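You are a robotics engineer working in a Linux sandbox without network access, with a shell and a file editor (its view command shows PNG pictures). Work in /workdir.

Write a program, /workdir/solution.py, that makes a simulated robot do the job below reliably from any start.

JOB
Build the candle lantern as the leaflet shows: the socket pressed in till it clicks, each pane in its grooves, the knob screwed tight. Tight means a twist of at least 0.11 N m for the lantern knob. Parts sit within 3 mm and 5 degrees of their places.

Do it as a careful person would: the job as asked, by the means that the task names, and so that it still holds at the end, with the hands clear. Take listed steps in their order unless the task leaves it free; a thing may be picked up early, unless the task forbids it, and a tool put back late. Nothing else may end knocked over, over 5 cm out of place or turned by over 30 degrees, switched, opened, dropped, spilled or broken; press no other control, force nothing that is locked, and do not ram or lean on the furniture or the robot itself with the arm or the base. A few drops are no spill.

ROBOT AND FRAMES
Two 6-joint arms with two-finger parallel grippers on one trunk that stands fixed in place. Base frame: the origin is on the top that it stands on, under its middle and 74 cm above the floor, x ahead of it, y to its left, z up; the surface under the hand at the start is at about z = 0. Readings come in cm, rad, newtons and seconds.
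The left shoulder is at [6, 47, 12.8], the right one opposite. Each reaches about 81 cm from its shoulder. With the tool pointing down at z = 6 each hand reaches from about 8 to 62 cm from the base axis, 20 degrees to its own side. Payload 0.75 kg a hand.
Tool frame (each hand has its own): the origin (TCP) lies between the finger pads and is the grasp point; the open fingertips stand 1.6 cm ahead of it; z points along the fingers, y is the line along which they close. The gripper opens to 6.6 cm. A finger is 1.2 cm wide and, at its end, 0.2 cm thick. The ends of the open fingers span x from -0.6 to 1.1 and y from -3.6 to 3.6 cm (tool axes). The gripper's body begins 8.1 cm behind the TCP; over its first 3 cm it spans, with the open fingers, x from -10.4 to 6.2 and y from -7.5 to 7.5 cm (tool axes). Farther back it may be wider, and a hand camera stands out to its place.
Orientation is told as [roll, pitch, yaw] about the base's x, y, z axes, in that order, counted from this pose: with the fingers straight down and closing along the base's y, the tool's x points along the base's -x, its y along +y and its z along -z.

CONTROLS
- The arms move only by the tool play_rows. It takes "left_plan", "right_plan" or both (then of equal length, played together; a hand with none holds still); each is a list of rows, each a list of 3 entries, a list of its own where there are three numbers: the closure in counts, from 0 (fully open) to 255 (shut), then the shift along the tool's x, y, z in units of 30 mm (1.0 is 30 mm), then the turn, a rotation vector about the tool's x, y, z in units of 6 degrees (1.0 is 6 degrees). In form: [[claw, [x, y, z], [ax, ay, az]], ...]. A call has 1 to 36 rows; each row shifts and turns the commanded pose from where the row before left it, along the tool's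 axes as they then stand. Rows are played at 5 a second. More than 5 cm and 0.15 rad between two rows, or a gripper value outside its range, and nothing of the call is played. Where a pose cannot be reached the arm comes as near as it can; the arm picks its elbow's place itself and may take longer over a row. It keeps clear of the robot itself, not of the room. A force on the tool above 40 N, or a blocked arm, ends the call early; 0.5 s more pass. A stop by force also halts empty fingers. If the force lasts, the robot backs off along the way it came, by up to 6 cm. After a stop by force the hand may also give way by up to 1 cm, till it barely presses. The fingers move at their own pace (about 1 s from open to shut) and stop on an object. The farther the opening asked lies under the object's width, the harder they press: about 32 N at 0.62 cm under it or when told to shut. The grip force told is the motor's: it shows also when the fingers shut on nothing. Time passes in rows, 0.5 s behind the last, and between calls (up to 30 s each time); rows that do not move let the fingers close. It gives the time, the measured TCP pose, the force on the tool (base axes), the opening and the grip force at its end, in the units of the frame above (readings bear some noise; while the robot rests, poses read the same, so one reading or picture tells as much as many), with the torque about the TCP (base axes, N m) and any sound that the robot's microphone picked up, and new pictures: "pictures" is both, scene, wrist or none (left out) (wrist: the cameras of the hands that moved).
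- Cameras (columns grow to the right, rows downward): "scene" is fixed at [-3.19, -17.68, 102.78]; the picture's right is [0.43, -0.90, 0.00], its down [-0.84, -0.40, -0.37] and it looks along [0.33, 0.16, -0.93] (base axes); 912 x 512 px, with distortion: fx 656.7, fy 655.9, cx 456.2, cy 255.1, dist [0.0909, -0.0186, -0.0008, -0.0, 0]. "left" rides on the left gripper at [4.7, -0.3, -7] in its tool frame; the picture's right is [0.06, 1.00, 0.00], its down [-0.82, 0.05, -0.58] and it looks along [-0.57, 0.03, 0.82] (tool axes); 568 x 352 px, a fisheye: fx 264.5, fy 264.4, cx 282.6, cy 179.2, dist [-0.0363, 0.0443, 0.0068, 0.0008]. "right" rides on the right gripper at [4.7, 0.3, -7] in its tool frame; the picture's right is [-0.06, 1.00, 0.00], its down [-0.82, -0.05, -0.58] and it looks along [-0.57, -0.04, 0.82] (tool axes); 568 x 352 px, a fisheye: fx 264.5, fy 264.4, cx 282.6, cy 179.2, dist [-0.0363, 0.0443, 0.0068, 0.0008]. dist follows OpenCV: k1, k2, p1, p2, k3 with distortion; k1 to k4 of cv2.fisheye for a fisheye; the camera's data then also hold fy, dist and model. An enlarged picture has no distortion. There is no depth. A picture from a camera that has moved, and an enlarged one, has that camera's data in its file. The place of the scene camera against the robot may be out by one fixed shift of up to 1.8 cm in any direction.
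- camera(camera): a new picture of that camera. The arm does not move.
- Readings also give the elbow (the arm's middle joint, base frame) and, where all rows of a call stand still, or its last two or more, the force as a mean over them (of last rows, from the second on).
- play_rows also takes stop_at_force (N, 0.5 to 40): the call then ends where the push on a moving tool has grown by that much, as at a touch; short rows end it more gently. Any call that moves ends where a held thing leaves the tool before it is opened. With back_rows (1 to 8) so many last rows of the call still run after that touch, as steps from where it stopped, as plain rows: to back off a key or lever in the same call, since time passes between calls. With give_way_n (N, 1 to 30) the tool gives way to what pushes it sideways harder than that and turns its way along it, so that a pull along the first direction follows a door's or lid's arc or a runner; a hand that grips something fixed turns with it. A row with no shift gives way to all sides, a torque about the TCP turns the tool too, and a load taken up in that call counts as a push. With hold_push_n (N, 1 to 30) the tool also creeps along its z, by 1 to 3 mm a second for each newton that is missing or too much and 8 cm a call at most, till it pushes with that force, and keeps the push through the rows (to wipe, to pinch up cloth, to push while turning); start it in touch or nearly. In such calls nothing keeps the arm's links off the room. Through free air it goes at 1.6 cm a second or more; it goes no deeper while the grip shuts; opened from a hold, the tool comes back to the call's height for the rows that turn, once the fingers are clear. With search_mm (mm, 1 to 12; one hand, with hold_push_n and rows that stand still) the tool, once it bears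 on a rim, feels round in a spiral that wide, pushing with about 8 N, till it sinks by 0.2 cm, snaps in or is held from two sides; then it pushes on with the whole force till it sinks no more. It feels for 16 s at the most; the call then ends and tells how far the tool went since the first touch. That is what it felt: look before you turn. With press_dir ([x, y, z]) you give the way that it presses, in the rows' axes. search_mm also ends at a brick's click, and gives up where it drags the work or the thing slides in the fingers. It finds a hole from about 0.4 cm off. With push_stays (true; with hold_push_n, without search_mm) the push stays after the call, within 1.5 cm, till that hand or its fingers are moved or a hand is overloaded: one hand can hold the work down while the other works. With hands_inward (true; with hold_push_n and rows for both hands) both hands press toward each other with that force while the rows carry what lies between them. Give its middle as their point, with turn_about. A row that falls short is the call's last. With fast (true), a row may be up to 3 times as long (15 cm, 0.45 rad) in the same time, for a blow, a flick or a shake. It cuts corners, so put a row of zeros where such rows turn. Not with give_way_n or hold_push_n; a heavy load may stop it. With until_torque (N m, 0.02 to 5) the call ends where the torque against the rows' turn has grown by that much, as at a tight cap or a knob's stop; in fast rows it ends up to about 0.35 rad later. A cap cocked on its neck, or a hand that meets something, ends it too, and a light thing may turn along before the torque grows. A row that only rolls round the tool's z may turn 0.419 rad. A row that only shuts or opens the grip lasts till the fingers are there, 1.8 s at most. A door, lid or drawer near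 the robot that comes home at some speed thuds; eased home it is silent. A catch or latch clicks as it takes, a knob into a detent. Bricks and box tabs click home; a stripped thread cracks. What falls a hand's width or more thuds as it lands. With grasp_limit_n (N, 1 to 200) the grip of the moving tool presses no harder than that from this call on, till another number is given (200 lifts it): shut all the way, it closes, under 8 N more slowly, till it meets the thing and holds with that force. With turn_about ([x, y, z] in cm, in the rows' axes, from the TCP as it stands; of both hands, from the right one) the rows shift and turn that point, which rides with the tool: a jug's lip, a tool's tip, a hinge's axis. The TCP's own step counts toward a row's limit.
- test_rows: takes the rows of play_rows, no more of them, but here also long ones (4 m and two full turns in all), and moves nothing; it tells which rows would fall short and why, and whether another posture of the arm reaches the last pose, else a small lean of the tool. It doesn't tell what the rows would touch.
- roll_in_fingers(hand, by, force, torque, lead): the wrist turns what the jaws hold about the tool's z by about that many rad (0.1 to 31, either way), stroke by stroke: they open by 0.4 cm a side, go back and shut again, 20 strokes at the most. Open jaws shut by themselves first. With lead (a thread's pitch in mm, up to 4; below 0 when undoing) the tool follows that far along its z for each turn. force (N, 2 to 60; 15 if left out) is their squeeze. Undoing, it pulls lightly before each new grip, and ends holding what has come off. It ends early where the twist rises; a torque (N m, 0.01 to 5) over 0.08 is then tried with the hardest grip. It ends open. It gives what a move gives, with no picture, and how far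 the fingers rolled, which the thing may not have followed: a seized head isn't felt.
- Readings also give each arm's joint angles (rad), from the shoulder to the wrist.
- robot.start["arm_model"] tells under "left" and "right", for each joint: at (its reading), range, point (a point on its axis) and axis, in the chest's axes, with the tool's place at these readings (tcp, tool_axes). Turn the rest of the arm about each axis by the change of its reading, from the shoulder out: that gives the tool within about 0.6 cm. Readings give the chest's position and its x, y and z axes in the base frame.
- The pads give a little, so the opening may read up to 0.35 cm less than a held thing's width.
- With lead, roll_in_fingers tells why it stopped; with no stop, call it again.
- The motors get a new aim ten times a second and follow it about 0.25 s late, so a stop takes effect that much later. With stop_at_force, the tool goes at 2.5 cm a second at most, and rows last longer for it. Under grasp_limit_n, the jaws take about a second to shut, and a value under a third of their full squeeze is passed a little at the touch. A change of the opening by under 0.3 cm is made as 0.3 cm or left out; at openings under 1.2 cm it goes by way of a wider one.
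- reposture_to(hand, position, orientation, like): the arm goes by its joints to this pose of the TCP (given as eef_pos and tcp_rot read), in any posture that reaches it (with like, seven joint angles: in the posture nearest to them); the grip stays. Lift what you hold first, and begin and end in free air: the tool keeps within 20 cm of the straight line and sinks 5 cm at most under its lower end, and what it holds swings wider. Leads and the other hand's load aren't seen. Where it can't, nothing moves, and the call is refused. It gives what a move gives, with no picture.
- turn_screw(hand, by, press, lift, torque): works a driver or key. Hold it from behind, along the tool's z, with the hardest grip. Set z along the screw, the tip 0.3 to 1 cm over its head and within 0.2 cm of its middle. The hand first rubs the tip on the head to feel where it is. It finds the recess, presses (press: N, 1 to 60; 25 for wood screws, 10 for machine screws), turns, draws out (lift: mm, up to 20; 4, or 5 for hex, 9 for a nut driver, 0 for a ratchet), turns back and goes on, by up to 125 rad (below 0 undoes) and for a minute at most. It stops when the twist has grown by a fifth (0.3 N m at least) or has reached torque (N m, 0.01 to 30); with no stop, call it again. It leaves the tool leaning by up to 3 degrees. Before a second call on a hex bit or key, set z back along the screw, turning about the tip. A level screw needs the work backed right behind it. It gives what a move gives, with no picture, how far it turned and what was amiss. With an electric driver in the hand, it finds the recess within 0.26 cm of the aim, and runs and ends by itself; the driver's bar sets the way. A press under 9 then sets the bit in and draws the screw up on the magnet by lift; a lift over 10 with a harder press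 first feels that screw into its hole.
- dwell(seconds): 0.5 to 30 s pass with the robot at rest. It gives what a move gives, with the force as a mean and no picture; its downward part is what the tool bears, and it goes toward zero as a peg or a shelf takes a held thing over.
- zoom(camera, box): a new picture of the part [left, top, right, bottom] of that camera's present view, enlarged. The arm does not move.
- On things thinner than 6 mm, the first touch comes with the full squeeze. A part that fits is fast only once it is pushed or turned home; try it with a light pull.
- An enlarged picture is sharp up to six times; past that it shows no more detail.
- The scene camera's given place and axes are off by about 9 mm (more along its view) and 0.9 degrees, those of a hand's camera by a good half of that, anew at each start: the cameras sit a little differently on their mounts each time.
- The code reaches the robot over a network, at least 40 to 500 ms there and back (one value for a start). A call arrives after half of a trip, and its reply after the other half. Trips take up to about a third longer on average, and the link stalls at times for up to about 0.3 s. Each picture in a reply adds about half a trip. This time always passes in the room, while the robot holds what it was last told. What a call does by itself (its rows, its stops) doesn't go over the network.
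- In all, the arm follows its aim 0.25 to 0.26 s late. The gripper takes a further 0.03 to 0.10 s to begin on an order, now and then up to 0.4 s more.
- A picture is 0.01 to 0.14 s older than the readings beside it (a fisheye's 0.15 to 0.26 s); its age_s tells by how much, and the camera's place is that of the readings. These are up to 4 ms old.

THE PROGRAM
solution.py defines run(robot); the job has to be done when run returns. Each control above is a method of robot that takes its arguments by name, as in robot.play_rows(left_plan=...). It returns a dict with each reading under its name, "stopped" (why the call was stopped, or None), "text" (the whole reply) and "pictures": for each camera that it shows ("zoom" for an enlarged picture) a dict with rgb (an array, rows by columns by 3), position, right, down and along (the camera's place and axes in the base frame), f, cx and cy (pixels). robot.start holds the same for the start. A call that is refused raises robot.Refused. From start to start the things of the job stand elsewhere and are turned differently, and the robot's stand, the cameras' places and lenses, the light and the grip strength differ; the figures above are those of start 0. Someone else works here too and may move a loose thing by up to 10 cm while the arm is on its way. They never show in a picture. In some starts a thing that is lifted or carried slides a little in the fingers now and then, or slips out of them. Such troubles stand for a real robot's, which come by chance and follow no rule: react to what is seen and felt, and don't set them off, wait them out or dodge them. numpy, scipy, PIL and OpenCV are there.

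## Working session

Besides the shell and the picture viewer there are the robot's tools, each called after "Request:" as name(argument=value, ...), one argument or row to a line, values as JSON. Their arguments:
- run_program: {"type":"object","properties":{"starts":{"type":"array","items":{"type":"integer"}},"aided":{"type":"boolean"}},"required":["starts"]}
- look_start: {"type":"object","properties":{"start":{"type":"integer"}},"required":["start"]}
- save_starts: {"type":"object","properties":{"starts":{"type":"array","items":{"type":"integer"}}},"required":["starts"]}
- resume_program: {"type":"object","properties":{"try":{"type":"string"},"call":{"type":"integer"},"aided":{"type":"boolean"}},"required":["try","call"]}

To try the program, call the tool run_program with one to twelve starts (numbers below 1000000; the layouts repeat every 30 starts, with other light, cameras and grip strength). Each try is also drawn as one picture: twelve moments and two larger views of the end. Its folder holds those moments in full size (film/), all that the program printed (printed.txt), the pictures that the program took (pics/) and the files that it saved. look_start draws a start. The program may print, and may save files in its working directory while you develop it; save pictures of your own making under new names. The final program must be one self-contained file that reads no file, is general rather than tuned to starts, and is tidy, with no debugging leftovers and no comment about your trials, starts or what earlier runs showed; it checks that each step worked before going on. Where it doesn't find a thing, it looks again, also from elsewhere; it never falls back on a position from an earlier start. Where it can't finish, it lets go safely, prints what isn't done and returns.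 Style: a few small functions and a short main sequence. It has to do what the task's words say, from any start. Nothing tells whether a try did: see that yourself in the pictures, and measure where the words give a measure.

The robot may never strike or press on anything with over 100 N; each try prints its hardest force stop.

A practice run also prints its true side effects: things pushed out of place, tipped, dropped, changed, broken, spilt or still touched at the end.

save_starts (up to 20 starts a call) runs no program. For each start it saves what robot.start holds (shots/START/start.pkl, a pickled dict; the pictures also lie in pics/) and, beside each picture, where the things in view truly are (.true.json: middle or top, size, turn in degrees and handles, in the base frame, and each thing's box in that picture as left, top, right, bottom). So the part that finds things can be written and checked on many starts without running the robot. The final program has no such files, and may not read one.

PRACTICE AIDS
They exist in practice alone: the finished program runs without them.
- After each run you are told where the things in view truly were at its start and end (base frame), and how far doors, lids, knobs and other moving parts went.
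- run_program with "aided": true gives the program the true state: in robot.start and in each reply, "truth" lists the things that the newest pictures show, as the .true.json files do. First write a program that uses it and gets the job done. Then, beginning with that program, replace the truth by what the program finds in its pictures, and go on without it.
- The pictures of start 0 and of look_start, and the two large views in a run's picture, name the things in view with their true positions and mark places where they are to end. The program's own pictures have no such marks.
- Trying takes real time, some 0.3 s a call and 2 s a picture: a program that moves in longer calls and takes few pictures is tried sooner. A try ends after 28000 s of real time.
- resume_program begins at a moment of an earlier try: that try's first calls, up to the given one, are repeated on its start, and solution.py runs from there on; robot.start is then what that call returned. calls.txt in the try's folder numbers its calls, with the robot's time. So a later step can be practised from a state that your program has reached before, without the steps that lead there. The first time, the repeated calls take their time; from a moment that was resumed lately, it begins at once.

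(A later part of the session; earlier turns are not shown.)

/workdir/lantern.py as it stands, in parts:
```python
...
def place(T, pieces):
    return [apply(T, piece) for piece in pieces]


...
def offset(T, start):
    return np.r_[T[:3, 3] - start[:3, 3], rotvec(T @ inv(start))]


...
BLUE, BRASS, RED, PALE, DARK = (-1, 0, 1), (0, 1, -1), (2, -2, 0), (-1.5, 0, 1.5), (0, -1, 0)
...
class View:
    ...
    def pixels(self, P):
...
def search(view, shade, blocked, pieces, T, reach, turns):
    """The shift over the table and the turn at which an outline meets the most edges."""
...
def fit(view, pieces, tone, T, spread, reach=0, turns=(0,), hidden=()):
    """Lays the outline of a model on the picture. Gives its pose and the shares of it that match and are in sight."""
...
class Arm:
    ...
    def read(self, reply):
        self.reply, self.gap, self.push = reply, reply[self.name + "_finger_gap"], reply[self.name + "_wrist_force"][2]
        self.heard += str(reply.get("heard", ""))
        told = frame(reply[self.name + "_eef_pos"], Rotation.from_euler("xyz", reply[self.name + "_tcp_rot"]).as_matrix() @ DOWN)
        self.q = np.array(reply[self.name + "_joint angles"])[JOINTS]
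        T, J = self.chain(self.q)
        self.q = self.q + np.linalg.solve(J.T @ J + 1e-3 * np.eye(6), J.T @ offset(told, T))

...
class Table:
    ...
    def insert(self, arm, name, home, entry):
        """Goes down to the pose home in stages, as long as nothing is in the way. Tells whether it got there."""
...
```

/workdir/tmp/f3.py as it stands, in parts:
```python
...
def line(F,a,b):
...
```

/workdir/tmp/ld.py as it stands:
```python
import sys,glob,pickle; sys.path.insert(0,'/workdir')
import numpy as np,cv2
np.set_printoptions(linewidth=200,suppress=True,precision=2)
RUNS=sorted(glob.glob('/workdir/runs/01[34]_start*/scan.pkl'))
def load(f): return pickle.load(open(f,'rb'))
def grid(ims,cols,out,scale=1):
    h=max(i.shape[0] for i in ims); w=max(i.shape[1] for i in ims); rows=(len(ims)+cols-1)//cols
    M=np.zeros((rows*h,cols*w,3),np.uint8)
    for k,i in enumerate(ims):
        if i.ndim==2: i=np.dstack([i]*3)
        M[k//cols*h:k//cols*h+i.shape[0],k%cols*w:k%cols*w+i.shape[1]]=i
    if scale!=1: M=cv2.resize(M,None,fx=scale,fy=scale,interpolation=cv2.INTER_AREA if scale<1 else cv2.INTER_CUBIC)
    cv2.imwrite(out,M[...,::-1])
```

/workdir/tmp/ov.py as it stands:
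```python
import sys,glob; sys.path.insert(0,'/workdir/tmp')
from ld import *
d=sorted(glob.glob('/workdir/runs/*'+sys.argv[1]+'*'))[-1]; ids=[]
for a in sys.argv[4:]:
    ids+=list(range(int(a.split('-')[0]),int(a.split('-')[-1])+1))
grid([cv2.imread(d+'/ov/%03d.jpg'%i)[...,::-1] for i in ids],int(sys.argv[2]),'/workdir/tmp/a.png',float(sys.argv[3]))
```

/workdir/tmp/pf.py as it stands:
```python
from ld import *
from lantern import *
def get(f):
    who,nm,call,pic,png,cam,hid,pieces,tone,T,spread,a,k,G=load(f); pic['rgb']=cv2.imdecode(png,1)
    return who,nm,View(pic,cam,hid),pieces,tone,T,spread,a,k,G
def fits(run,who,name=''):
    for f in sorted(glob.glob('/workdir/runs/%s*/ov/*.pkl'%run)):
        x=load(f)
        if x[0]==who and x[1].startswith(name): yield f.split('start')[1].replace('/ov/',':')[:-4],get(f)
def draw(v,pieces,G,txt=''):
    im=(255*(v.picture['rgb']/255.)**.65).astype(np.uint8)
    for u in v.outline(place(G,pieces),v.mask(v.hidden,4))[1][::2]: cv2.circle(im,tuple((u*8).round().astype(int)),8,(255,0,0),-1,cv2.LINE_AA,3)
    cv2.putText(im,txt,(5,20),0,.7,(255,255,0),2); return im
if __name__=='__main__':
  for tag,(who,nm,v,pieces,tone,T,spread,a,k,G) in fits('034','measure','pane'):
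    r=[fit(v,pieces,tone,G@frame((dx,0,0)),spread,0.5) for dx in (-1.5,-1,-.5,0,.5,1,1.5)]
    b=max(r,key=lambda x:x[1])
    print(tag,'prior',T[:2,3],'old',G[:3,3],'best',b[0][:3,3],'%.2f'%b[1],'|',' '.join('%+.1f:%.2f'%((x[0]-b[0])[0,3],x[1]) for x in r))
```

```bash
cd /workdir
awk '/inspect crown/{p=1} /SAVED cowl/{p=0} p' runs/040_start74/log.txt | cut -c1-200; for d in runs/038_start7[01] runs/040_start*; do echo $d; awk '/inspect crown/{p=1} /SAVED roof/{p=0} p' $d/log.txt | grep -E "fit#|DEPTH|MISSED" | cut -c10-170; done
```

```text
374  705 fit#78 inspect crown p [ 0.02  0.03 -0.  ] d [ 0.02  0.03 -0.  ] [-0.36 -0.86  0.24] match 0.74 seen 0.64 f 201
375  705 fit#79 sight  p [12.02 17.82  0.25] d [0.06 0.25 0.34] [ 1.78 -0.51  0.54] match 0.66 seen 0.53 f 384
375  705  lean left [ 1.03 -0.7  -2.72]
377  710 fit#80 sight  p [11.81 17.45  0.37] d [-0.1   0.09 -0.03] [-0.1   0.11 -0.55] match 0.44 seen 0.28 f 397
379  712 fit#81 find_lantern  p [15.44 15.8   0.39] d [ 3.53 -1.55 -0.01] [ 0.1  -0.03 28.8 ] match 0.54 seen 0.20 f 264
381  718 fit#82 find_lantern  p [11.22 16.91  0.45] d [-0.69 -0.44  0.05] [ 0.07  0.4  -1.48] match 0.71 seen 0.60 f 264
381  718 TROUBLE crown Trouble('the lantern is not where it was') left [15.72 23.34 31.73] 2.89
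381  718 SAVED trouble381 call 381
382  724  push left miss [ 0.05 -0.15 -0.36] F [-1.4, 2.7, -5.5]
384  726 fit#83 inspect crown p [-0.01 -0.    0.01] d [-0.01 -0.    0.01] [-0.04  0.17 -0.03] match 0.74 seen 0.64 f 201
385  726 fit#84 sight  p [11.84 17.31  0.22] d [0.62 0.4  0.22] [0.64 0.05 1.18] match 0.72 seen 0.45 f 376
385  726  lean left [ 1.16 -1.33 -2.72]
387  730 fit#85 sight  p [11.81 17.31  0.17] d [-0.05  0.16 -0.09] [-0.15  0.12 -0.46] match 0.56 seen 0.29 f 395
387  730  lean left [ 1.01 -1.2  -3.07]
390  737  land left n 3 miss 0.045 dz -0.04
390  737  free 0.8
391  738  sink dz 0.14 F [0.2, -1.1, 2.8] turn [-0.2  -2.13 -0.51] tq [-0.12 -0.03 -0.04]
392  740  push left miss [0.13 0.02 0.16] F [-1.1, -0.4, 6.8]
392  740 DEPTH -0.34 off 0.14
395  743 fit#86 lies_flat crown p [11.65 17.11 10.27] d [-0.19 -0.23 -0.1 ] [ 2.72 -1.69 -0.15] match 0.88 seen 0.89 f 450
395  743 FLAT crown True
395  743 SAVED roof call 395
395  743 PICK roof right [ 35.21 -54.5   -0.  ]
399  756 fit#87 measure roof p [ 35.31 -54.6    0.06] d [ 0.1  -0.11  0.06] [ 0.3   0.3  -0.31] match 1.00 seen 1.00 f 519
399  756  lean right [ 2.92 -1.35  2.14]
402  761  land right n 2 miss 0.061 dz -0.03
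403  761 fit#88 measure roof p [ 35.44 -54.65   0.07] d [0.05 0.04 0.01] [-0.01  0.01 -0.13] match 1.00 seen 0.89 f 332
404  763  push right miss [ 0.   -0.02 -0.07] F [0.9, 1.4, 1.9]
405  764  grip right 3.08 31.8 [ 35.57 -54.75   4.54]
408  774  push right miss [0.21 0.08 0.22] F [0.8, -0.5, 11.2]
410  776 PICK roof left [20.72 -2.41 -0.  ]
414  790 fit#89 measure roof p [19.86 -2.95 -0.05] d [-0.86 -0.54 -0.05] [-1.8   1.41  0.32] match 0.99 seen 1.00 f 524
414  790  lean left [-0.81  0.18 -3.07]
417  795  land left n 2 miss 0.032 dz -0.00
418  795 fit#90 measure roof p [20.22 -2.4  -0.07] d [0.01 0.1  0.01] [ 0.   -0.03  0.15] match 1.00 seen 0.89 f 364
419  797  push left miss [ 0.01 -0.08  0.05] F [0.3, -1.3, 1.7]
420  798  grip left 3.08 31.1 [20.12 -2.71  4.44]
423  803 fit#91 inspect roof p [-0.02 -0.   -0.  ] d [-0.02 -0.   -0.  ] [-0.05  0.19  0.18] match 0.94 seen 0.82 f 323
424  803 fit#92 sight  p [12.19 17.64  0.09] d [ 0.35  0.3  -0.08] [ 2.15 -2.4   0.63] match 0.61 seen 0.60 f 240
424  803  lean left [ 2.33 -0.69 -3.07]
426  805 fit#93 sight  p [11.56 17.13  0.32] d [ 0.12  0.27 -0.21] [ 0.05 -0.07 -0.2 ] match 0.76 seen 0.44 f 323
426  805  lean left [ 2.4  -0.72 -3.76]
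430  814  land left n 4 miss 0.055 dz 0.02
430  814  free 1.9
431  816  sink dz 0.09 F [0.1, -0.9, 3.3] turn [-2.37 -0.91 -1.45] tq [-0.04  0.11 -0.02]
432  817  push left miss [ 0.05 -0.1   0.39] F [-0.1, 1.4, 12.0]
432  817 DEPTH -0.11 off 0.14
435  820 fit#94 lies_flat roof p [11.12 17.02 11.6 ] d [-0.42 -0.14 -0.08] [ 2.7   0.46 -0.87] match 1.00 seen 1.00 f 483
435  820 FLAT roof True
runs/038_start70
fit#74 inspect crown p [0.   0.01 0.48] d [0.   0.01 0.48] [-0.45  0.43 -0.2 ] match 0.85 seen 0.65 f 132
fit#75 sight  p [ 7.8  19.86  0.04] d [0.07 0.07 0.08] [0.34 0.28 0.15] match 0.67 seen 0.53 f 319
fit#76 sight  p [ 7.82 19.8   0.03] d [-0.05  0.03 -0.02] [-0.   -0.01 -0.08] match 0.59 seen 0.31 f 356
DEPTH -0.16 off 0.14
fit#77 lies_flat crown p [ 7.81 19.79 10.11] d [-0.   -0.01 -0.12] [ 0.11 -0.31  0.14] match 0.86 seen 0.90 f 429
runs/038_start71
fit#72 inspect crown p [-0.03  0.02 -0.01] d [-0.03  0.02 -0.01] [ 0.2  -0.01 -0.02] match 0.91 seen 0.66 f 196
fit#73 sight  p [ 1.86 20.94  0.11] d [-0.02  0.18  0.06] [0.52 0.57 0.23] match 0.77 seen 0.49 f 334
fit#74 sight  p [ 1.92 20.81  0.03] d [-0.08 -0.01 -0.06] [ 0.03 -0.01  0.02] match 0.72 seen 0.30 f 357
DEPTH -0.07 off 0.14
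fit#75 lies_flat crown p [ 2.03 20.76 10.23] d [ 0.11 -0.04  0.  ] [-0.11 -0.89  0.18] match 0.87 seen 0.87 f 434
runs/040_start69
fit#71 inspect crown p [-0.    0.   -0.05] d [-0.    0.   -0.05] [-0.52 -0.32  0.2 ] match 0.84 seen 0.66 f 197
fit#72 sight  p [ 1.47 21.5  -0.07] d [-0.04  0.11  0.14] [ 0.59 -0.03  0.27] match 0.65 seen 0.61 f 360
fit#73 sight  p [ 1.55 21.38 -0.1 ] d [ 0.09  0.04 -0.06] [-0.06  0.07 -0.45] match 0.64 seen 0.30 f 386
DEPTH -0.22 off 0.16
fit#74 lies_flat crown p [ 1.54 21.38  9.97] d [-0.03 -0.02 -0.13] [ 0.23 -0.47 -0.02] match 0.83 seen 0.91 f 443
runs/040_start72
fit#80 inspect crown p [ 0.01 -0.02  0.01] d [ 0.01 -0.02  0.01] [-0.31 -1.23  0.05] match 0.74 seen 0.67 f 132
fit#81 sight  p [ 6.48 18.8   0.16] d [-0.19 -0.38  0.04] [-0.11  0.2   0.19] match 0.58 seen 0.50 f 333
fit#82 sight  p [ 6.53 18.91  0.17] d [-0.01  0.08  0.02] [ 0.06  0.08 -0.11] match 0.64 seen 0.31 f 345
DEPTH -0.05 off 0.25
fit#83 lies_flat crown p [ 6.55 18.94 10.4 ] d [-0.    0.04  0.03] [-0.59 -0.04  0.18] match 0.78 seen 0.90 f 417
runs/040_start73
fit#75 inspect crown p [-0.    0.02  0.09] d [-0.    0.02  0.09] [-0.35  0.3  -0.26] match 0.80 seen 0.66 f 196
fit#76 sight  p [ 7.41 20.18  0.1 ] d [-0.   -0.12 -0.06] [ 0.3  -0.02  0.1 ] match 0.66 seen 0.53 f 352
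fit#77 sight  p [ 7.42 20.2   0.12] d [ 0.01  0.11 -0.  ] [-0.04 -0.   -0.11] match 0.51 seen 0.30 f 361
DEPTH -0.11 off 0.23
fit#78 lies_flat crown p [ 7.41 20.3  10.28] d [-0.    0.08 -0.04] [ 0.05 -0.44  0.15] match 0.84 seen 0.89 f 423
runs/040_start74
fit#78 inspect crown p [ 0.02  0.03 -0.  ] d [ 0.02  0.03 -0.  ] [-0.36 -0.86  0.24] match 0.74 seen 0.64 f 201
fit#79 sight  p [12.02 17.82  0.25] d [0.06 0.25 0.34] [ 1.78 -0.51  0.54] match 0.66 seen 0.53 f 384
fit#80 sight  p [11.81 17.45  0.37] d [-0.1   0.09 -0.03] [-0.1   0.11 -0.55] match 0.44 seen 0.28 f 397
fit#81 find_lantern  p [15.44 15.8   0.39] d [ 3.53 -1.55 -0.01] [ 0.1  -0.03 28.8 ] match 0.54 seen 0.20 f 264
fit#82 find_lantern  p [11.22 16.91  0.45] d [-0.69 -0.44  0.05] [ 0.07  0.4  -1.48] match 0.71 seen 0.60 f 264
fit#83 inspect crown p [-0.01 -0.    0.01] d [-0.01 -0.    0.01] [-0.04  0.17 -0.03] match 0.74 seen 0.64 f 201
fit#84 sight  p [11.84 17.31  0.22] d [0.62 0.4  0.22] [0.64 0.05 1.18] match 0.72 seen 0.45 f 376
fit#85 sight  p [11.81 17.31  0.17] d [-0.05  0.16 -0.09] [-0.15  0.12 -0.46] match 0.56 seen 0.29 f 395
DEPTH -0.34 off 0.14
fit#86 lies_flat crown p [11.65 17.11 10.27] d [-0.19 -0.23 -0.1 ] [ 2.72 -1.69 -0.15] match 0.88 seen 0.89 f 450
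runs/040_start75
fit#77 inspect crown p [ 0.01 -0.01 -0.  ] d [ 0.01 -0.01 -0.  ] [ 0.5  -0.36  0.22] match 0.76 seen 0.70 f 195
fit#78 sight  p [ 2.66 21.19  0.34] d [ 0.07 -0.19  0.17] [ 0.19  0.37 -0.33] match 0.81 seen 0.46 f 357
fit#79 sight  p [ 2.6  21.32  0.24] d [-0.16  0.19 -0.13] [-0.07 -0.03  0.29] match 0.86 seen 0.21 f 363
DEPTH -0.13 off 0.25
fit#80 lies_flat crown p [ 2.66 21.46 10.4 ] d [ 0.07  0.12 -0.04] [ 0.46 -0.    0.34] match 0.76 seen 0.92 f 431
runs/040_start76
fit#76 inspect crown p [-0.08  0.04  0.04] d [-0.08  0.04  0.04] [-0.29 -0.47 -0.15] match 0.83 seen 0.64 f 201
fit#77 sight  p [12.75 18.07  0.13] d [-0.18 -0.06 -0.05] [0.06 0.72 0.26] match 0.82 seen 0.57 f 397
fit#78 sight  p [12.92 18.1   0.07] d [-0.    0.04 -0.03] [0.03 0.04 0.02] match 0.76 seen 0.29 f 393
DEPTH -0.07 off 0.21
fit#79 lies_flat crown p [13.03 18.08 10.32] d [ 0.1  -0.02  0.05] [ 0.2  -0.9   0.25] match 0.88 seen 0.89 f 453
runs/040_start77
fit#75 inspect crown p [0.02 0.   0.04] d [0.02 0.   0.04] [ 0.47 -0.48 -0.03] match 0.75 seen 0.64 f 132
fit#76 sight  p [12.88 17.43  0.38] d [-0.14 -0.16  0.07] [-0.41  0.03 -0.06] match 0.59 seen 0.53 f 345
fit#77 sight  p [12.94 17.55  0.31] d [ 0.05  0.01 -0.06] [-0.05 -0.05  0.06] match 0.66 seen 0.31 f 341
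DEPTH -0.17 off 0.21
fit#78 lies_flat crown p [13.01 17.66 10.42] d [ 0.08  0.1  -0.09] [0.04 0.07 0.16] match 0.80 seen 0.90 f 394
runs/040_start79
fit#74 inspect crown p [-0.   -0.01  0.02] d [-0.   -0.01  0.02] [ 0.32  0.4  -0.15] match 0.76 seen 0.69 f 193
fit#75 sight  p [14.71 18.45  0.03] d [-0.25  0.08 -0.  ] [0.77 0.32 0.06] match 0.63 seen 0.52 f 364
fit#76 sight  p [14.88 18.41 -0.03] d [ 0.08  0.17 -0.02] [ 0.03 -0.02  0.18] match 0.74 seen 0.32 f 364
DEPTH -0.09 off 0.09
fit#77 lies_flat crown p [14.98 18.5  10.14] d [ 0.1   0.1  -0.02] [-0.36 -0.44 -0.04] match 0.86 seen 0.90 f 424
```

```bash
cd /workdir && python tmp/ov.py 040_start74 3 0.8 79 80 85 86 92 93
```

```text
(no output)
```

View /workdir/tmp/a.png

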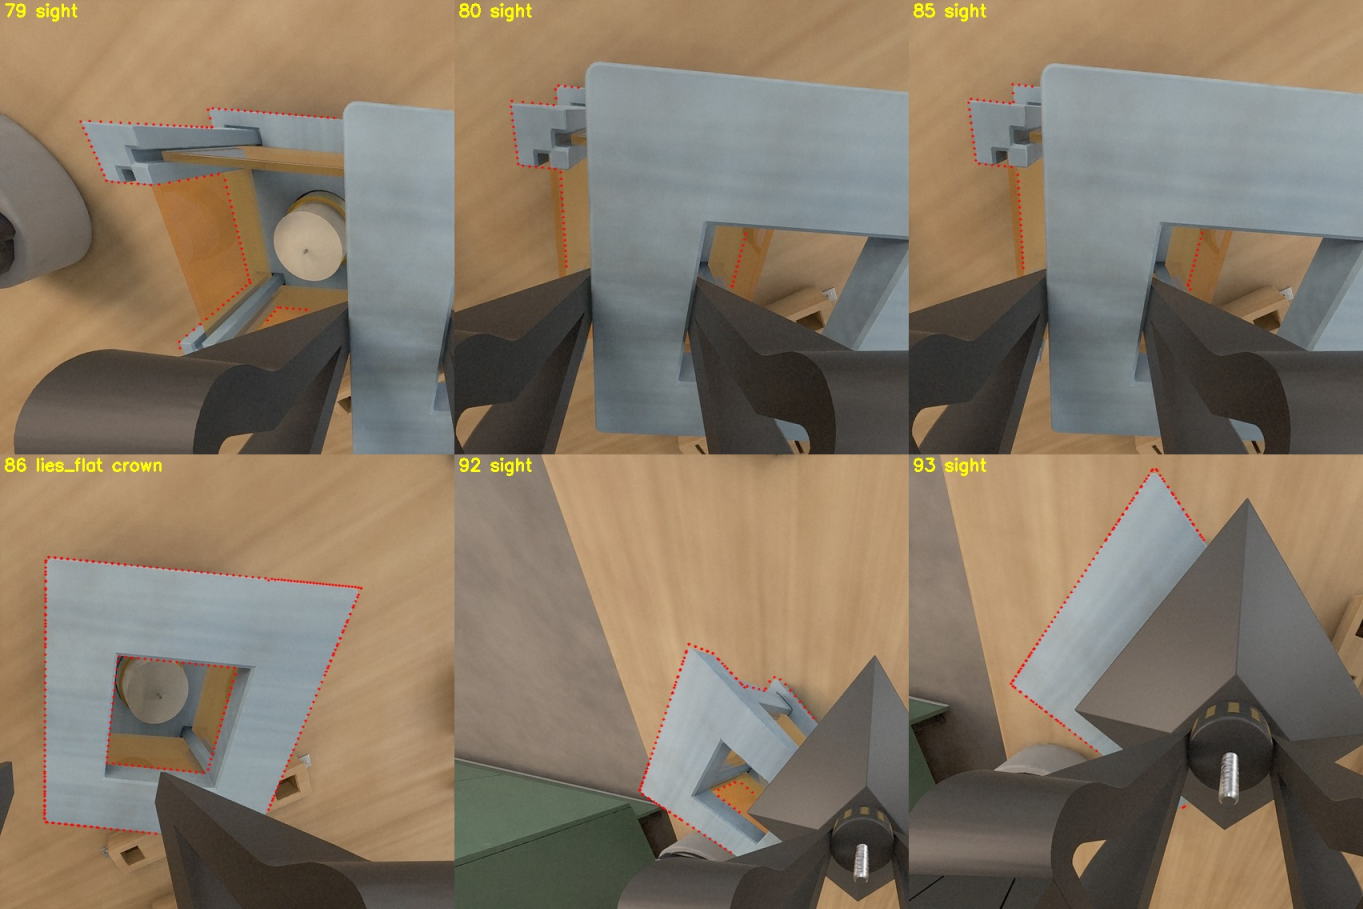

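```bash
cd /workdir && cat > tmp/ln.py <<'E'
import sys,re,glob
for run in sys.argv[1:]:
  for d in sorted(glob.glob('runs/%s*'%run)):
    L=open(d+'/log.txt').read().split('\n'); out=[]; part=''
    for i,l in enumerate(L):
        if 'SAVED' in l and 'trouble' not in l: part=l.split('SAVED ')[1].split(' call')[0]; out.append('\n  %-7s'%part)
        if ' lean left' in l:
            v=re.findall(r'-?\d+\.\d*',l.split('lean left')[1]); p=L[i-1]
            w='m' if 'measure' in p else 's' if 'sight' in p else 'r'
            mm=re.search(r'match (\S+)',p)
            out.append('%s(%5.1f %5.1f %5.1f|%s)'%(w,*map(float,v),mm.group(1)[1:] if mm else ''))
    print(d,' '.join(out))
E
python tmp/ln.py 040_start74 040_start72 040_start76; cat tmp/pl.py | head -30
```

```text
runs/040_start74 r( -0.8   0.3   0.0|) r( -0.7  -0.1  -2.0|.97) m( -0.8   0.3  -2.0|.97) 
  socket  s( -0.5   0.1  -2.0|.91) s( -0.6   0.2  -2.1|.94) s( -0.6   0.2  -2.1|.96) 
  candle  s( -0.6   0.0  -2.1|.94) s( -0.6   0.0  -2.2|.93) 
  post 1  s( -0.7   0.1  -2.2|.94) s( -0.7   0.1  -2.3|.96) 
  post 2  s( -1.1   0.0  -2.3|.92) s( -1.0   0.0  -2.4|.95) 
  post 3  s( -0.9   0.2  -2.4|.91) s( -1.1   0.1  -2.4|.94) 
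  post 4  s( -0.8  -0.1  -2.4|.89) s( -0.8  -0.1  -2.5|.86) 
  pane 1  s( -0.8  -0.2  -2.5|.92) s( -0.7  -0.1  -2.6|.90) 
  pane 2  s( -0.9   0.2  -2.6|.79) s( -0.9   0.2  -2.7|.86) 
  pane 3  s( -0.7   0.1  -2.7|.80) s( -0.7  -0.0  -2.8|.76) 
  pane 4  s( -0.6   0.1  -2.8|.79) s( -0.7  -0.1  -2.7|.71) 
  crown   m( -0.1   0.8  -2.7|.87) s(  1.0  -0.7  -2.7|.66) s(  1.2  -1.3  -2.7|.72) s(  1.0  -1.2  -3.1|.56) 
  roof    m( -0.8   0.2  -3.1|.99) s(  2.3  -0.7  -3.1|.61) s(  2.4  -0.7  -3.8|.76) 
  cowl    s(  1.8  -3.3  -3.8|.99) s(  1.9  -3.4  -3.3|.99) 
  knob    s(  1.9  -3.7  -3.3|.00) s(  2.0  -3.7  -3.0|.99)
runs/040_start72 r( -4.8  -0.6   0.0|) r( -4.8  -0.8  -0.4|.92) m( -4.0   0.1  -0.4|.97) 
  socket  s( -4.0  -0.1  -0.4|.92) s( -4.1  -0.1  -1.5|.96) s( -4.2  -0.1  -1.5|.96) 
  candle  s( -4.9   0.4  -1.5|.92) s( -4.9   0.3  -0.9|.91) 
  post 1  s( -4.9  -0.3  -0.9|.90) s( -4.7  -0.3  -1.2|.98) 
  post 2  s( -5.0   0.0  -1.2|.89) s( -4.9   0.2  -1.2|.98) 
  post 3  s( -4.2   0.2  -1.2|.90) s( -4.3   0.2  -1.5|.99) 
  post 4  s( -4.3  -0.4  -1.5|.82) s( -4.4  -0.5  -1.5|.88) 
  pane 1  s( -4.3  -0.2  -1.5|.78) s( -4.4  -0.2  -1.5|.83) s( -4.4  -0.1  -1.5|.77) s( -4.4  -0.2  -1.5|.82) 
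  pane 2  s( -4.3  -0.5  -1.5|.81) s( -4.4  -0.5  -1.8|.86) 
  pane 3  s( -4.0   0.3  -1.8|.78) s( -4.0   0.2  -2.2|.76) 
  pane 4  s( -4.1  -0.3  -2.2|.59) s( -4.0   0.0  -1.9|.51) s( -4.0  -0.4  -1.9|.62) s( -3.9  -0.3  -1.8|.55) 
  crown   m( -3.9   0.1  -1.8|.93) s( -4.1   0.2  -1.8|.58) s( -4.2   0.1  -1.9|.64) 
  roof    m( -4.2  -0.2  -1.9|.99) m( -4.2  -0.2  -1.9|.00) s( -4.1  -1.2  -1.9|.54) s( -4.1  -1.2  -2.6|.94) 
  cowl    s( -4.3  -0.3  -2.6|.00) s( -4.4  -0.3  -2.7|.00) 
  knob    s( -4.4  -0.1  -2.7|.00) s( -4.4  -0.1  -2.7|.00)
runs/040_start76 r( -0.5  -0.1   0.0|) r( -0.5  -0.1   1.0|.96) m( -0.6   0.0   1.0|.97) 
  socket  s( -0.5   0.1   1.0|.94) s( -0.6   0.1   1.2|.95) s( -0.7   0.1   1.2|.96) 
  candle  s( -0.6   0.1   1.2|.92) s( -0.6   0.2   1.2|.92) 
  post 1  s( -0.3   0.2   1.2|.94) s( -0.3   0.2   1.2|.92) 
  post 2  s( -0.3  -0.0   1.2|.90) s( -0.4  -0.0   1.2|.96) 
  post 3  s( -0.6   0.0   1.2|.91) s( -0.6   0.0   1.3|.94) 
  post 4  s( -0.7   0.2   1.3|.87) s( -0.7   0.1   1.3|.93) 
  pane 1  s( -0.6  -0.3   1.3|.83) s( -0.6  -0.2   1.4|.86) 
  pane 2  s( -0.5  -0.0   1.4|.86) s( -0.6   0.1   1.4|.83) 
  pane 3  s( -0.5   0.1   1.4|.92) s( -0.5   0.1   1.2|.82) 
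  pane 4  s( -0.6   0.4   1.2|.80) s( -0.6   0.3   1.3|.75) 
  crown   m( -0.0   0.6   1.3|.91) s( -0.7   0.2   1.3|.82) s( -0.7   0.2   1.2|.76) 
  roof    m( -0.4  -0.0   1.2|.00) s( -0.4  -0.5   1.2|.59) s( -0.4  -0.5   1.1|.93) 
  cowl    s( -0.7   0.1   1.1|.00) s( -0.8   0.1   1.3|.00) 
  knob    s( -0.8   0.3   1.3|.00) s( -0.8   0.3   1.4|.00)
import sys; sys.path.insert(0,'/workdir/tmp'); sys.path.insert(0,'/workdir')
from pf import *
np.set_printoptions(precision=2,suppress=True,linewidth=200)
for tag,(who,nm,v,pieces,tone,T,spread,a,k,G) in fits(sys.argv[1],'sight'):
    if len(pieces)!=5 or not a or not a[0]: continue
    hid=list(k.get('hidden',()))
    B,mb,sb=fit(v,pieces[:1],tone,G,[.5,.5,.3,.02,.02,.05],hidden=hid+place(G,pieces[1:]))
    out=''
    for i in range(1,5):
        foot=pieces[i].mean(0)*[1,1,0]+(0,0,1.5); F=G@frame(foot)
        P,m_,s_=fit(v,[pieces[i]-foot],tone,F,[.03,.03,.05,.03,.03,.02],hidden=hid+place(G,pieces[:i]+pieces[i+1:]))
        d=apply(inv(G),apply(P,(0,0,9.5)))-foot
        out+=' | %+.2f %+.2f m%.1f s%.1f'%(d[0],d[1],m_,s_) if s_>.15 else ' | '+' '*21
    print(tag,'n%d'%len(hid),'base tilt',np.degrees(rotvec(inv(G)@B)),out)
```

```bash
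cd /workdir && python tmp/pl.py 040_start74; cat tmp/pf.py; cat tmp/rf.py; awk '/SAVED pane 4/{p=1} /SAVED crown/{p=0} p' runs/040_start74/log.txt | cut -c1-170
```

```text
74:085 n4 base tilt [-0.05  0.34  0.96]  |                       |                       |                       | +0.00 -0.00 m0.8 s0.5
from ld import *
from lantern import *
def get(f):
    who,nm,call,pic,png,cam,hid,pieces,tone,T,spread,a,k,G=load(f); pic['rgb']=cv2.imdecode(png,1)
    return who,nm,View(pic,cam,hid),pieces,tone,T,spread,a,k,G
def fits(run,who,name=''):
    for f in sorted(glob.glob('/workdir/runs/%s*/ov/*.pkl'%run)):
        x=load(f)
        if x[0]==who and x[1].startswith(name): yield f.split('start')[1].replace('/ov/',':')[:-4],get(f)
def draw(v,pieces,G,txt=''):
    im=(255*(v.picture['rgb']/255.)**.65).astype(np.uint8)
    for u in v.outline(place(G,pieces),v.mask(v.hidden,4))[1][::2]: cv2.circle(im,tuple((u*8).round().astype(int)),8,(255,0,0),-1,cv2.LINE_AA,3)
    cv2.putText(im,txt,(5,20),0,.7,(255,255,0),2); return im
if __name__=='__main__':
  for tag,(who,nm,v,pieces,tone,T,spread,a,k,G) in fits('034','measure','pane'):
    r=[fit(v,pieces,tone,G@frame((dx,0,0)),spread,0.5) for dx in (-1.5,-1,-.5,0,.5,1,1.5)]
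    b=max(r,key=lambda x:x[1])
    print(tag,'prior',T[:2,3],'old',G[:3,3],'best',b[0][:3,3],'%.2f'%b[1],'|',' '.join('%+.1f:%.2f'%((x[0]-b[0])[0,3],x[1]) for x in r))
import sys; sys.path.insert(0,'/workdir/tmp'); sys.path.insert(0,'/workdir')
from pf import *
ims=[]
for t in sys.argv[2:]:
    r,i=t.split(':'); who,nm,v,pieces,tone,T,spread,a,k,G=get(glob.glob('/workdir/runs/%s_start%s/ov/%03d.pkl'%(sys.argv[1],r,int(i)))[0])
    F,m_,s_=fit(v,pieces,tone,T,spread,*a,**k); ims.append(cv2.resize(draw(v,pieces,F,'%s %.2f'%(t,m_)),(440,440),interpolation=cv2.INTER_AREA))
while len(ims)%3: ims.append(ims[0]*0)
cv2.imwrite('/workdir/tmp/a.png',np.vstack([np.hstack(ims[i:i+3]) for i in range(0,len(ims),3)])[...,::-1])
306  584 SAVED pane 4 call 306
306  584 PICK pane 4 left [38.6  10.09  0.5 ]
309  589 fit#67 measure pane 4 p [38.44 10.11  0.51] d [-0.16  0.02  0.01] [ 2.25  0.42 -0.64] match 0.73 seen 1.00 f 742
309  589 fit#68 measure pane 4 p [38.45 10.11  0.51] d [ 0.01 -0.    0.01] [ 2.24  0.37 -0.63] match 0.74 seen 1.00 f 742
311  592  land left n 1 miss 0.050 dz -0.10
312  594  push left miss [0.07 0.1  0.12] F [1.1, -0.6, 2.3]
313  595  push left miss [0.06 0.09 0.16] F [1.1, -0.8, 1.9]
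314  596  grip left 0.19 31.2 [38.2  10.15  8.08]
317  606 fit#69 inspect pane 4 p [-0.13 -0.    0.04] d [-0.13 -0.    0.04] [-0.11  0.42 -0.19] match 0.96 seen 0.71 f 536
318  606 fit#70 sight  p [11.92 17.55 -0.09] d [-0.16 -0.04 -0.01] [-0.08 -0.13 -0.  ] match 0.79 seen 0.94 f 479
318  606  lean left [-0.59  0.05 -2.82]
319  610  land left n 1 miss 0.044 dz -0.06
320  610 fit#71 sight  p [11.93 17.61 -0.1 ] d [0.06 0.02 0.01] [0.11 0.08 0.02] match 0.71 seen 0.88 f 520
320  610  lean left [-0.66 -0.06 -2.72]
321  612  land left n 1 miss 0.021 dz -0.02
321  612  free 2.1
322  614  sink dz -0.01 F [0.2, -0.4, 1.9] turn [-0.01 -2.01  2.44] tq [-0.06  0.05  0.  ]
323  615  push left miss [ 0.01 -0.   -0.02] F [-0.2, -1.0, 1.6]
324  617  push left miss [ 0.   -0.04  0.03] F [-0.6, -1.2, 0.9]
325  619  push left miss [ 0.05 -0.    0.06] F [-0.1, -0.7, 1.9]
326  620  push left miss [0.01 0.03 0.08] F [1.1, -0.7, 2.5]
327  622  push left miss [-0.03  0.01  0.06] F [0.9, -1.4, 2.2]
328  623  push left miss [0.09 0.02 0.12] F [0.9, 1.5, 10.8]
328  623 DEPTH -0.03 off 0.12
```

```bash
cd /workdir && cat > tmp/c1.py <<'E'
import sys; sys.path.insert(0,'/workdir/tmp'); sys.path.insert(0,'/workdir')
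from pf import *
np.set_printoptions(precision=2,suppress=True,linewidth=200)
who,nm,v,pieces,tone,T,spread,a,k,G=get('/workdir/runs/040_start74/ov/079.pkl')
ims=[]
for sp in (spread,[.5,.5,.05,.002,.002,.05]):
    F,m_,s_=fit(v,pieces,tone,T,sp,0,**k); d=offset(F,T); print(d[:3],np.degrees(d[3:]),m_,s_)
    ims.append(cv2.resize(draw(v,pieces,F)[100:460,70:450],None,fx=2,fy=2,interpolation=cv2.INTER_CUBIC))
cv2.imwrite('/workdir/tmp/a.png',np.hstack(ims)[...,::-1])
E
python tmp/c1.py
```

```text
[0.06 0.25 0.34] [ 1.78 -0.51  0.54] 0.6562379230548506 0.5330073349633252
[-0.03  0.11 -0.03] [0.18 0.21 0.68] 0.415945945945946 0.5367088607594936
```

View /workdir/tmp/a.png

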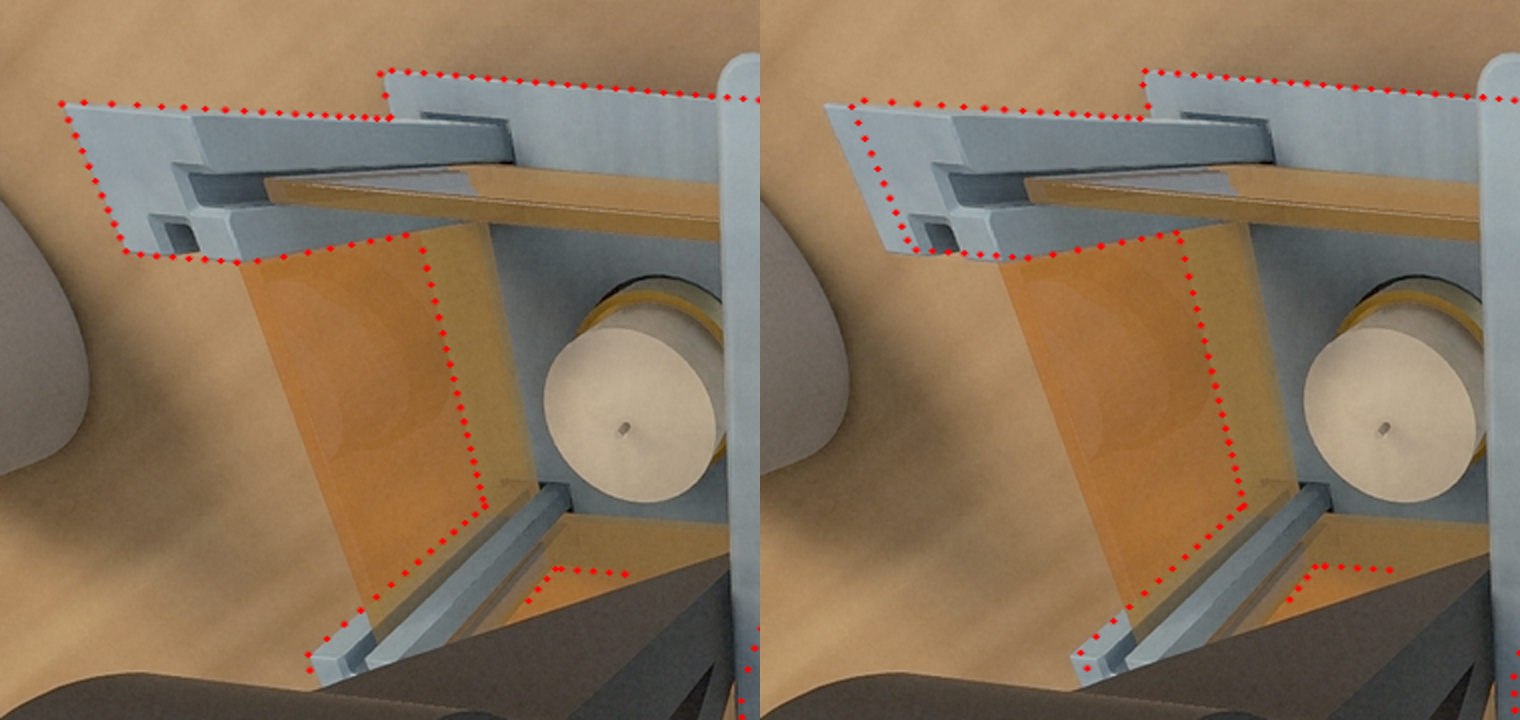

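```bash
cd /workdir
awk '/SAVED pane 3/{p=1} /SAVED crown/{p=0} p' runs/040_start72/log.txt | cut -c1-170
```

```text
294  560 SAVED pane 3 call 294
294  560 PICK pane 3 left [33.55 20.16  0.5 ]
297  565 fit#63 measure pane 3 p [33.26 19.83  0.49] d [-0.29 -0.33 -0.01] [-1.32  0.49 -1.06] match 0.68 seen 1.00 f 699
297  565 fit#64 measure pane 3 p [33.26 19.83  0.48] d [ 0.   -0.   -0.02] [-1.32  0.46 -1.07] match 0.72 seen 1.00 f 699
301  573  land left n 3 miss 0.043 dz 0.03
302  574  push left miss [-0.01 -0.1   0.1 ] F [0.0, 1.2, 2.1]
303  575  grip left 0.19 32.9 [32.96 19.74  8.15]
306  584 fit#65 inspect pane 3 p [-0.12  0.03 -0.23] d [-0.12  0.03 -0.23] [-0.02  2.84 -0.21] match 0.73 seen 0.67 f 472
307  584 fit#66 sight  p [ 7.3  19.66  0.32] d [-0.03  0.04  0.15] [-0.79 -0.27  0.07] match 0.78 seen 0.96 f 434
307  584  lean left [-3.98  0.28 -1.82]
308  589  land left n 1 miss 0.223 dz 0.26
309  589 fit#67 sight  p [ 7.19 19.77  0.27] d [-0.01 -0.17  0.06] [ 0.08  0.08 -0.05] match 0.76 seen 0.87 f 464
309  589  lean left [-4.05  0.2  -2.17]
310  591  land left n 1 miss 0.045 dz 0.10
310  591  free 9.9
311  592  sink dz 0.04 F [0.8, 2.2, 8.7] turn [-4.52  1.01  0.67] tq [-0.04 -0.02  0.03]
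312  594  push left miss [ 0.17  0.04 -0.02] F [1.7, 1.5, 8.1]
313  595  push left miss [ 0.17  0.07 -0.04] F [1.8, 0.7, 6.3]
314  597  push left miss [ 0.23  0.12 -0.04] F [1.8, 2.3, 10.6]
315  599  push left miss [ 0.15  0.1  -0.06] F [1.5, 0.8, 5.8]
316  600  push left miss [ 0.1   0.06 -0.05] F [1.1, -1.0, 6.0]
317  602  push left miss [ 0.02 -0.01 -0.02] F [0.5, -0.6, 6.1]
317  602 DEPTH -0.17 off 0.11
319  604 SAVED pane 4 call 319
319  604 PICK pane 4 left [33.63 15.56  0.5 ]
322  612 fit#68 measure pane 4 p [33.16 14.85  0.49] d [-0.48 -0.71 -0.01] [-1.66  0.34 -1.07] match 0.71 seen 1.00 f 697
322  612 fit#69 measure pane 4 p [33.16 14.85  0.49] d [ 0.   -0.   -0.01] [-1.67  0.31 -1.06] match 0.75 seen 1.00 f 697
324  616  land left n 1 miss 0.079 dz -0.11
325  618  push left miss [-0.01 -0.08  0.07] F [0.2, 0.7, 2.7]
326  619  grip left 0.21 33.4 [32.93 15.05  8.07]
329  626 fit#70 inspect pane 4 p [-0.48  0.    0.58] d [-0.48  0.    0.58] [-0.19  7.7  -0.42] match 0.87 seen 0.66 f 468
330  626 fit#71 sight  p [ 6.72 19.22  0.4 ] d [-0.48 -0.5   0.11] [ 0.47 -0.    1.79] match 0.59 seen 0.95 f 423
330  626  lean left [-4.12 -0.27 -2.17]
331  630  land left n 1 miss 0.059 dz 0.10
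332  630 fit#72 sight  p [ 6.77 19.13  0.23] d [ 0.05  0.07 -0.12] [-0.32 -0.13 -0.  ] match 0.51 seen 0.87 f 472
332  630  lean left [-3.95  0.04 -1.89]
338  642  land left n 6 miss 0.063 dz 0.03
338  642  free 0.7
339  644  sink dz 0.04 F [-0.3, -0.7, 1.9] turn [ 1.63 -1.64  4.56] tq [ 0.   -0.03  0.02]
340  645  push left miss [ 0.03 -0.02  0.12] F [-0.3, 0.9, 1.0]
341  646  push left miss [ 0.04 -0.06  0.07] F [-0.8, 0.0, 1.0]
342  648  push left miss [ 0.03 -0.07  0.06] F [0.7, -0.3, 1.1]
343  650  push left miss [ 0.06 -0.06  0.11] F [-0.1, 0.3, 1.7]
344  651  push left miss [ 0.15 -0.02  0.28] F [0.4, 2.2, 8.4]
344  651 MISSED 1.08 off 0.17
345  654  push left miss [ 0.05 -0.07  0.26] F [0.2, -0.9, -2.6]
345  654 TROUBLE pane 4 Trouble('the pane 4 does not go in') left [ 3.51 16.68 20.58] 0.18
345  654 SAVED trouble345 call 345
346  656  push left miss [0.01 0.04 0.27] F [-0.1, -1.0, -1.9]
348  657 fit#73 inspect pane 4 p [ 0.    0.   -0.01] d [ 0.    0.   -0.01] [0.04 0.35 0.09] match 0.86 seen 0.66 f 471
349  657 fit#74 sight  p [ 6.79 19.41  0.21] d [ 0.09  0.16 -0.03] [ 0.46 -0.04 -0.02] match 0.62 seen 1.00 f 422
349  657  lean left [-4.   -0.42 -1.89]
350  661  land left n 1 miss 0.182 dz -0.08
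351  661 fit#75 sight  p [ 6.7  19.13  0.12] d [-0.08 -0.1  -0.04] [-0.15 -0.05  0.06] match 0.55 seen 0.93 f 472
351  661  lean left [-3.93 -0.27 -1.76]
354  668  land left n 3 miss 0.020 dz 0.03
354  668  free 1.9
355  669  sink dz 0.07 F [0.4, -0.1, 1.0] turn [0.33 0.42 2.41] tq [ 0.04  0.05 -0.02]
356  671  push left miss [ 0.04  0.01 -0.06] F [0.1, -0.2, 0.5]
357  672  push left miss [-0.08  0.02  0.02] F [1.1, -0.2, 0.6]
358  674  push left miss [-0.01 -0.07  0.05] F [-0.5, -0.2, 2.4]
359  675  push left miss [-0.02 -0.09  0.1 ] F [0.3, 0.7, 1.2]
360  677  push left miss [-0.01 -0.05  0.07] F [0.2, -0.6, 2.1]
361  678  push left miss [-0.   -0.04  0.14] F [0.4, -0.1, 6.1]
361  678 DEPTH -0.01 off 0.08
```

```bash
cd /workdir && python tmp/ov.py 040_start72 3 0.8 64 65 66 67 70 71
```

```text
(no output)
```

View /workdir/tmp/a.png

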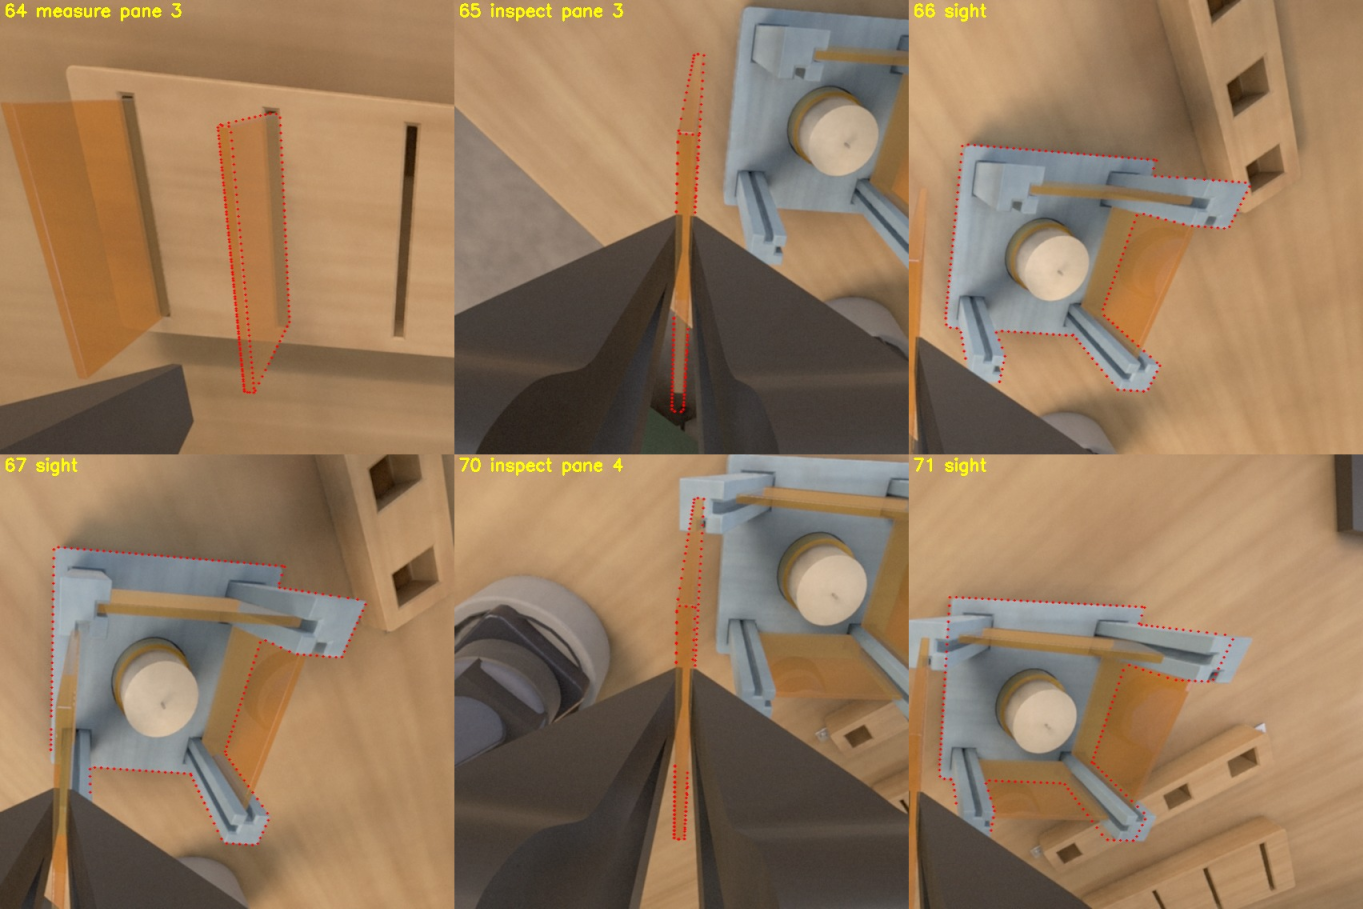

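```bash
cd /workdir && cat tmp/crop.py | head -20; cat > tmp/c2.py <<'E'
import sys; sys.path.insert(0,'/workdir/tmp'); sys.path.insert(0,'/workdir')
from pf import *
rows=[]
for t in sys.argv[1:]:
    r,i=t.split(':'); who,nm,v,pieces,tone,T,spread,a,k,G=get(glob.glob('/workdir/runs/%s/ov/%03d.pkl'%(r,int(i)))[0])
    P=place(G,pieces)[0]; u=v.pixels(P); im=(255*(v.picture['rgb']/255.)**.65).astype(np.uint8)
    x0=int(u[:,0].mean())-45; S=2
    c=cv2.resize(im[:,x0:x0+90],None,fx=S,fy=S,interpolation=cv2.INTER_CUBIC)
    sh=(v.log@np.float32(RED))[:,x0:x0+90]; s=cv2.resize(np.uint8(np.clip((sh-np.median(sh))*250+128,0,255)),None,fx=S,fy=S,interpolation=cv2.INTER_CUBIC); s=np.dstack([s]*3)
    for p in u:
        for im_ in (c,s): cv2.line(im_,(0,int((p[1]+.5)*S)),(40,int((p[1]+.5)*S)),(255,0,0),1)
    rows+= [c,s]
cv2.imwrite('/workdir/tmp/a.png',np.hstack(rows)[...,::-1])
E
python tmp/c2.py 040_start72:65 040_start72:70 040_start72:73 040_start74:69
```

```text
import sys; sys.path.insert(0,'/workdir/tmp'); sys.path.insert(0,'/workdir')
from pf import *
# usage: crop.py run id:x,y,half ...
run=sys.argv[1]; ims=[]
for a in sys.argv[2:]:
    i,b=a.split(':'); x,y,h=map(int,b.split(','))
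    who,nm,v,pieces,tone,T,spread,aa,k,G=get('/workdir/runs/%s/ov/%03d.pkl'%(run,int(i)))
    im=(255*(v.picture['rgb']/255.)**.8).astype(np.uint8)
    s=460/(2*h); M=np.float32([[s,0,-s*(x-h)],[0,s,-s*(y-h)]])
    c=cv2.warpAffine(im,M,(460,460),flags=cv2.INTER_CUBIC)
    for u in v.outline(place(G,pieces),v.mask(v.hidden,4))[1][::2]: cv2.circle(c,tuple(((M@np.r_[u,1])*8).round().astype(int)),8,(255,0,0),-1,cv2.LINE_AA,3)
    cv2.putText(c,i,(5,20),0,.7,(255,255,0),2); ims.append(c)
while len(ims)%3: ims.append(ims[0]*0)
cv2.imwrite('/workdir/tmp/a.png',np.vstack([np.hstack(ims[i:i+3]) for i in range(0,len(ims),3)])[...,::-1])
```

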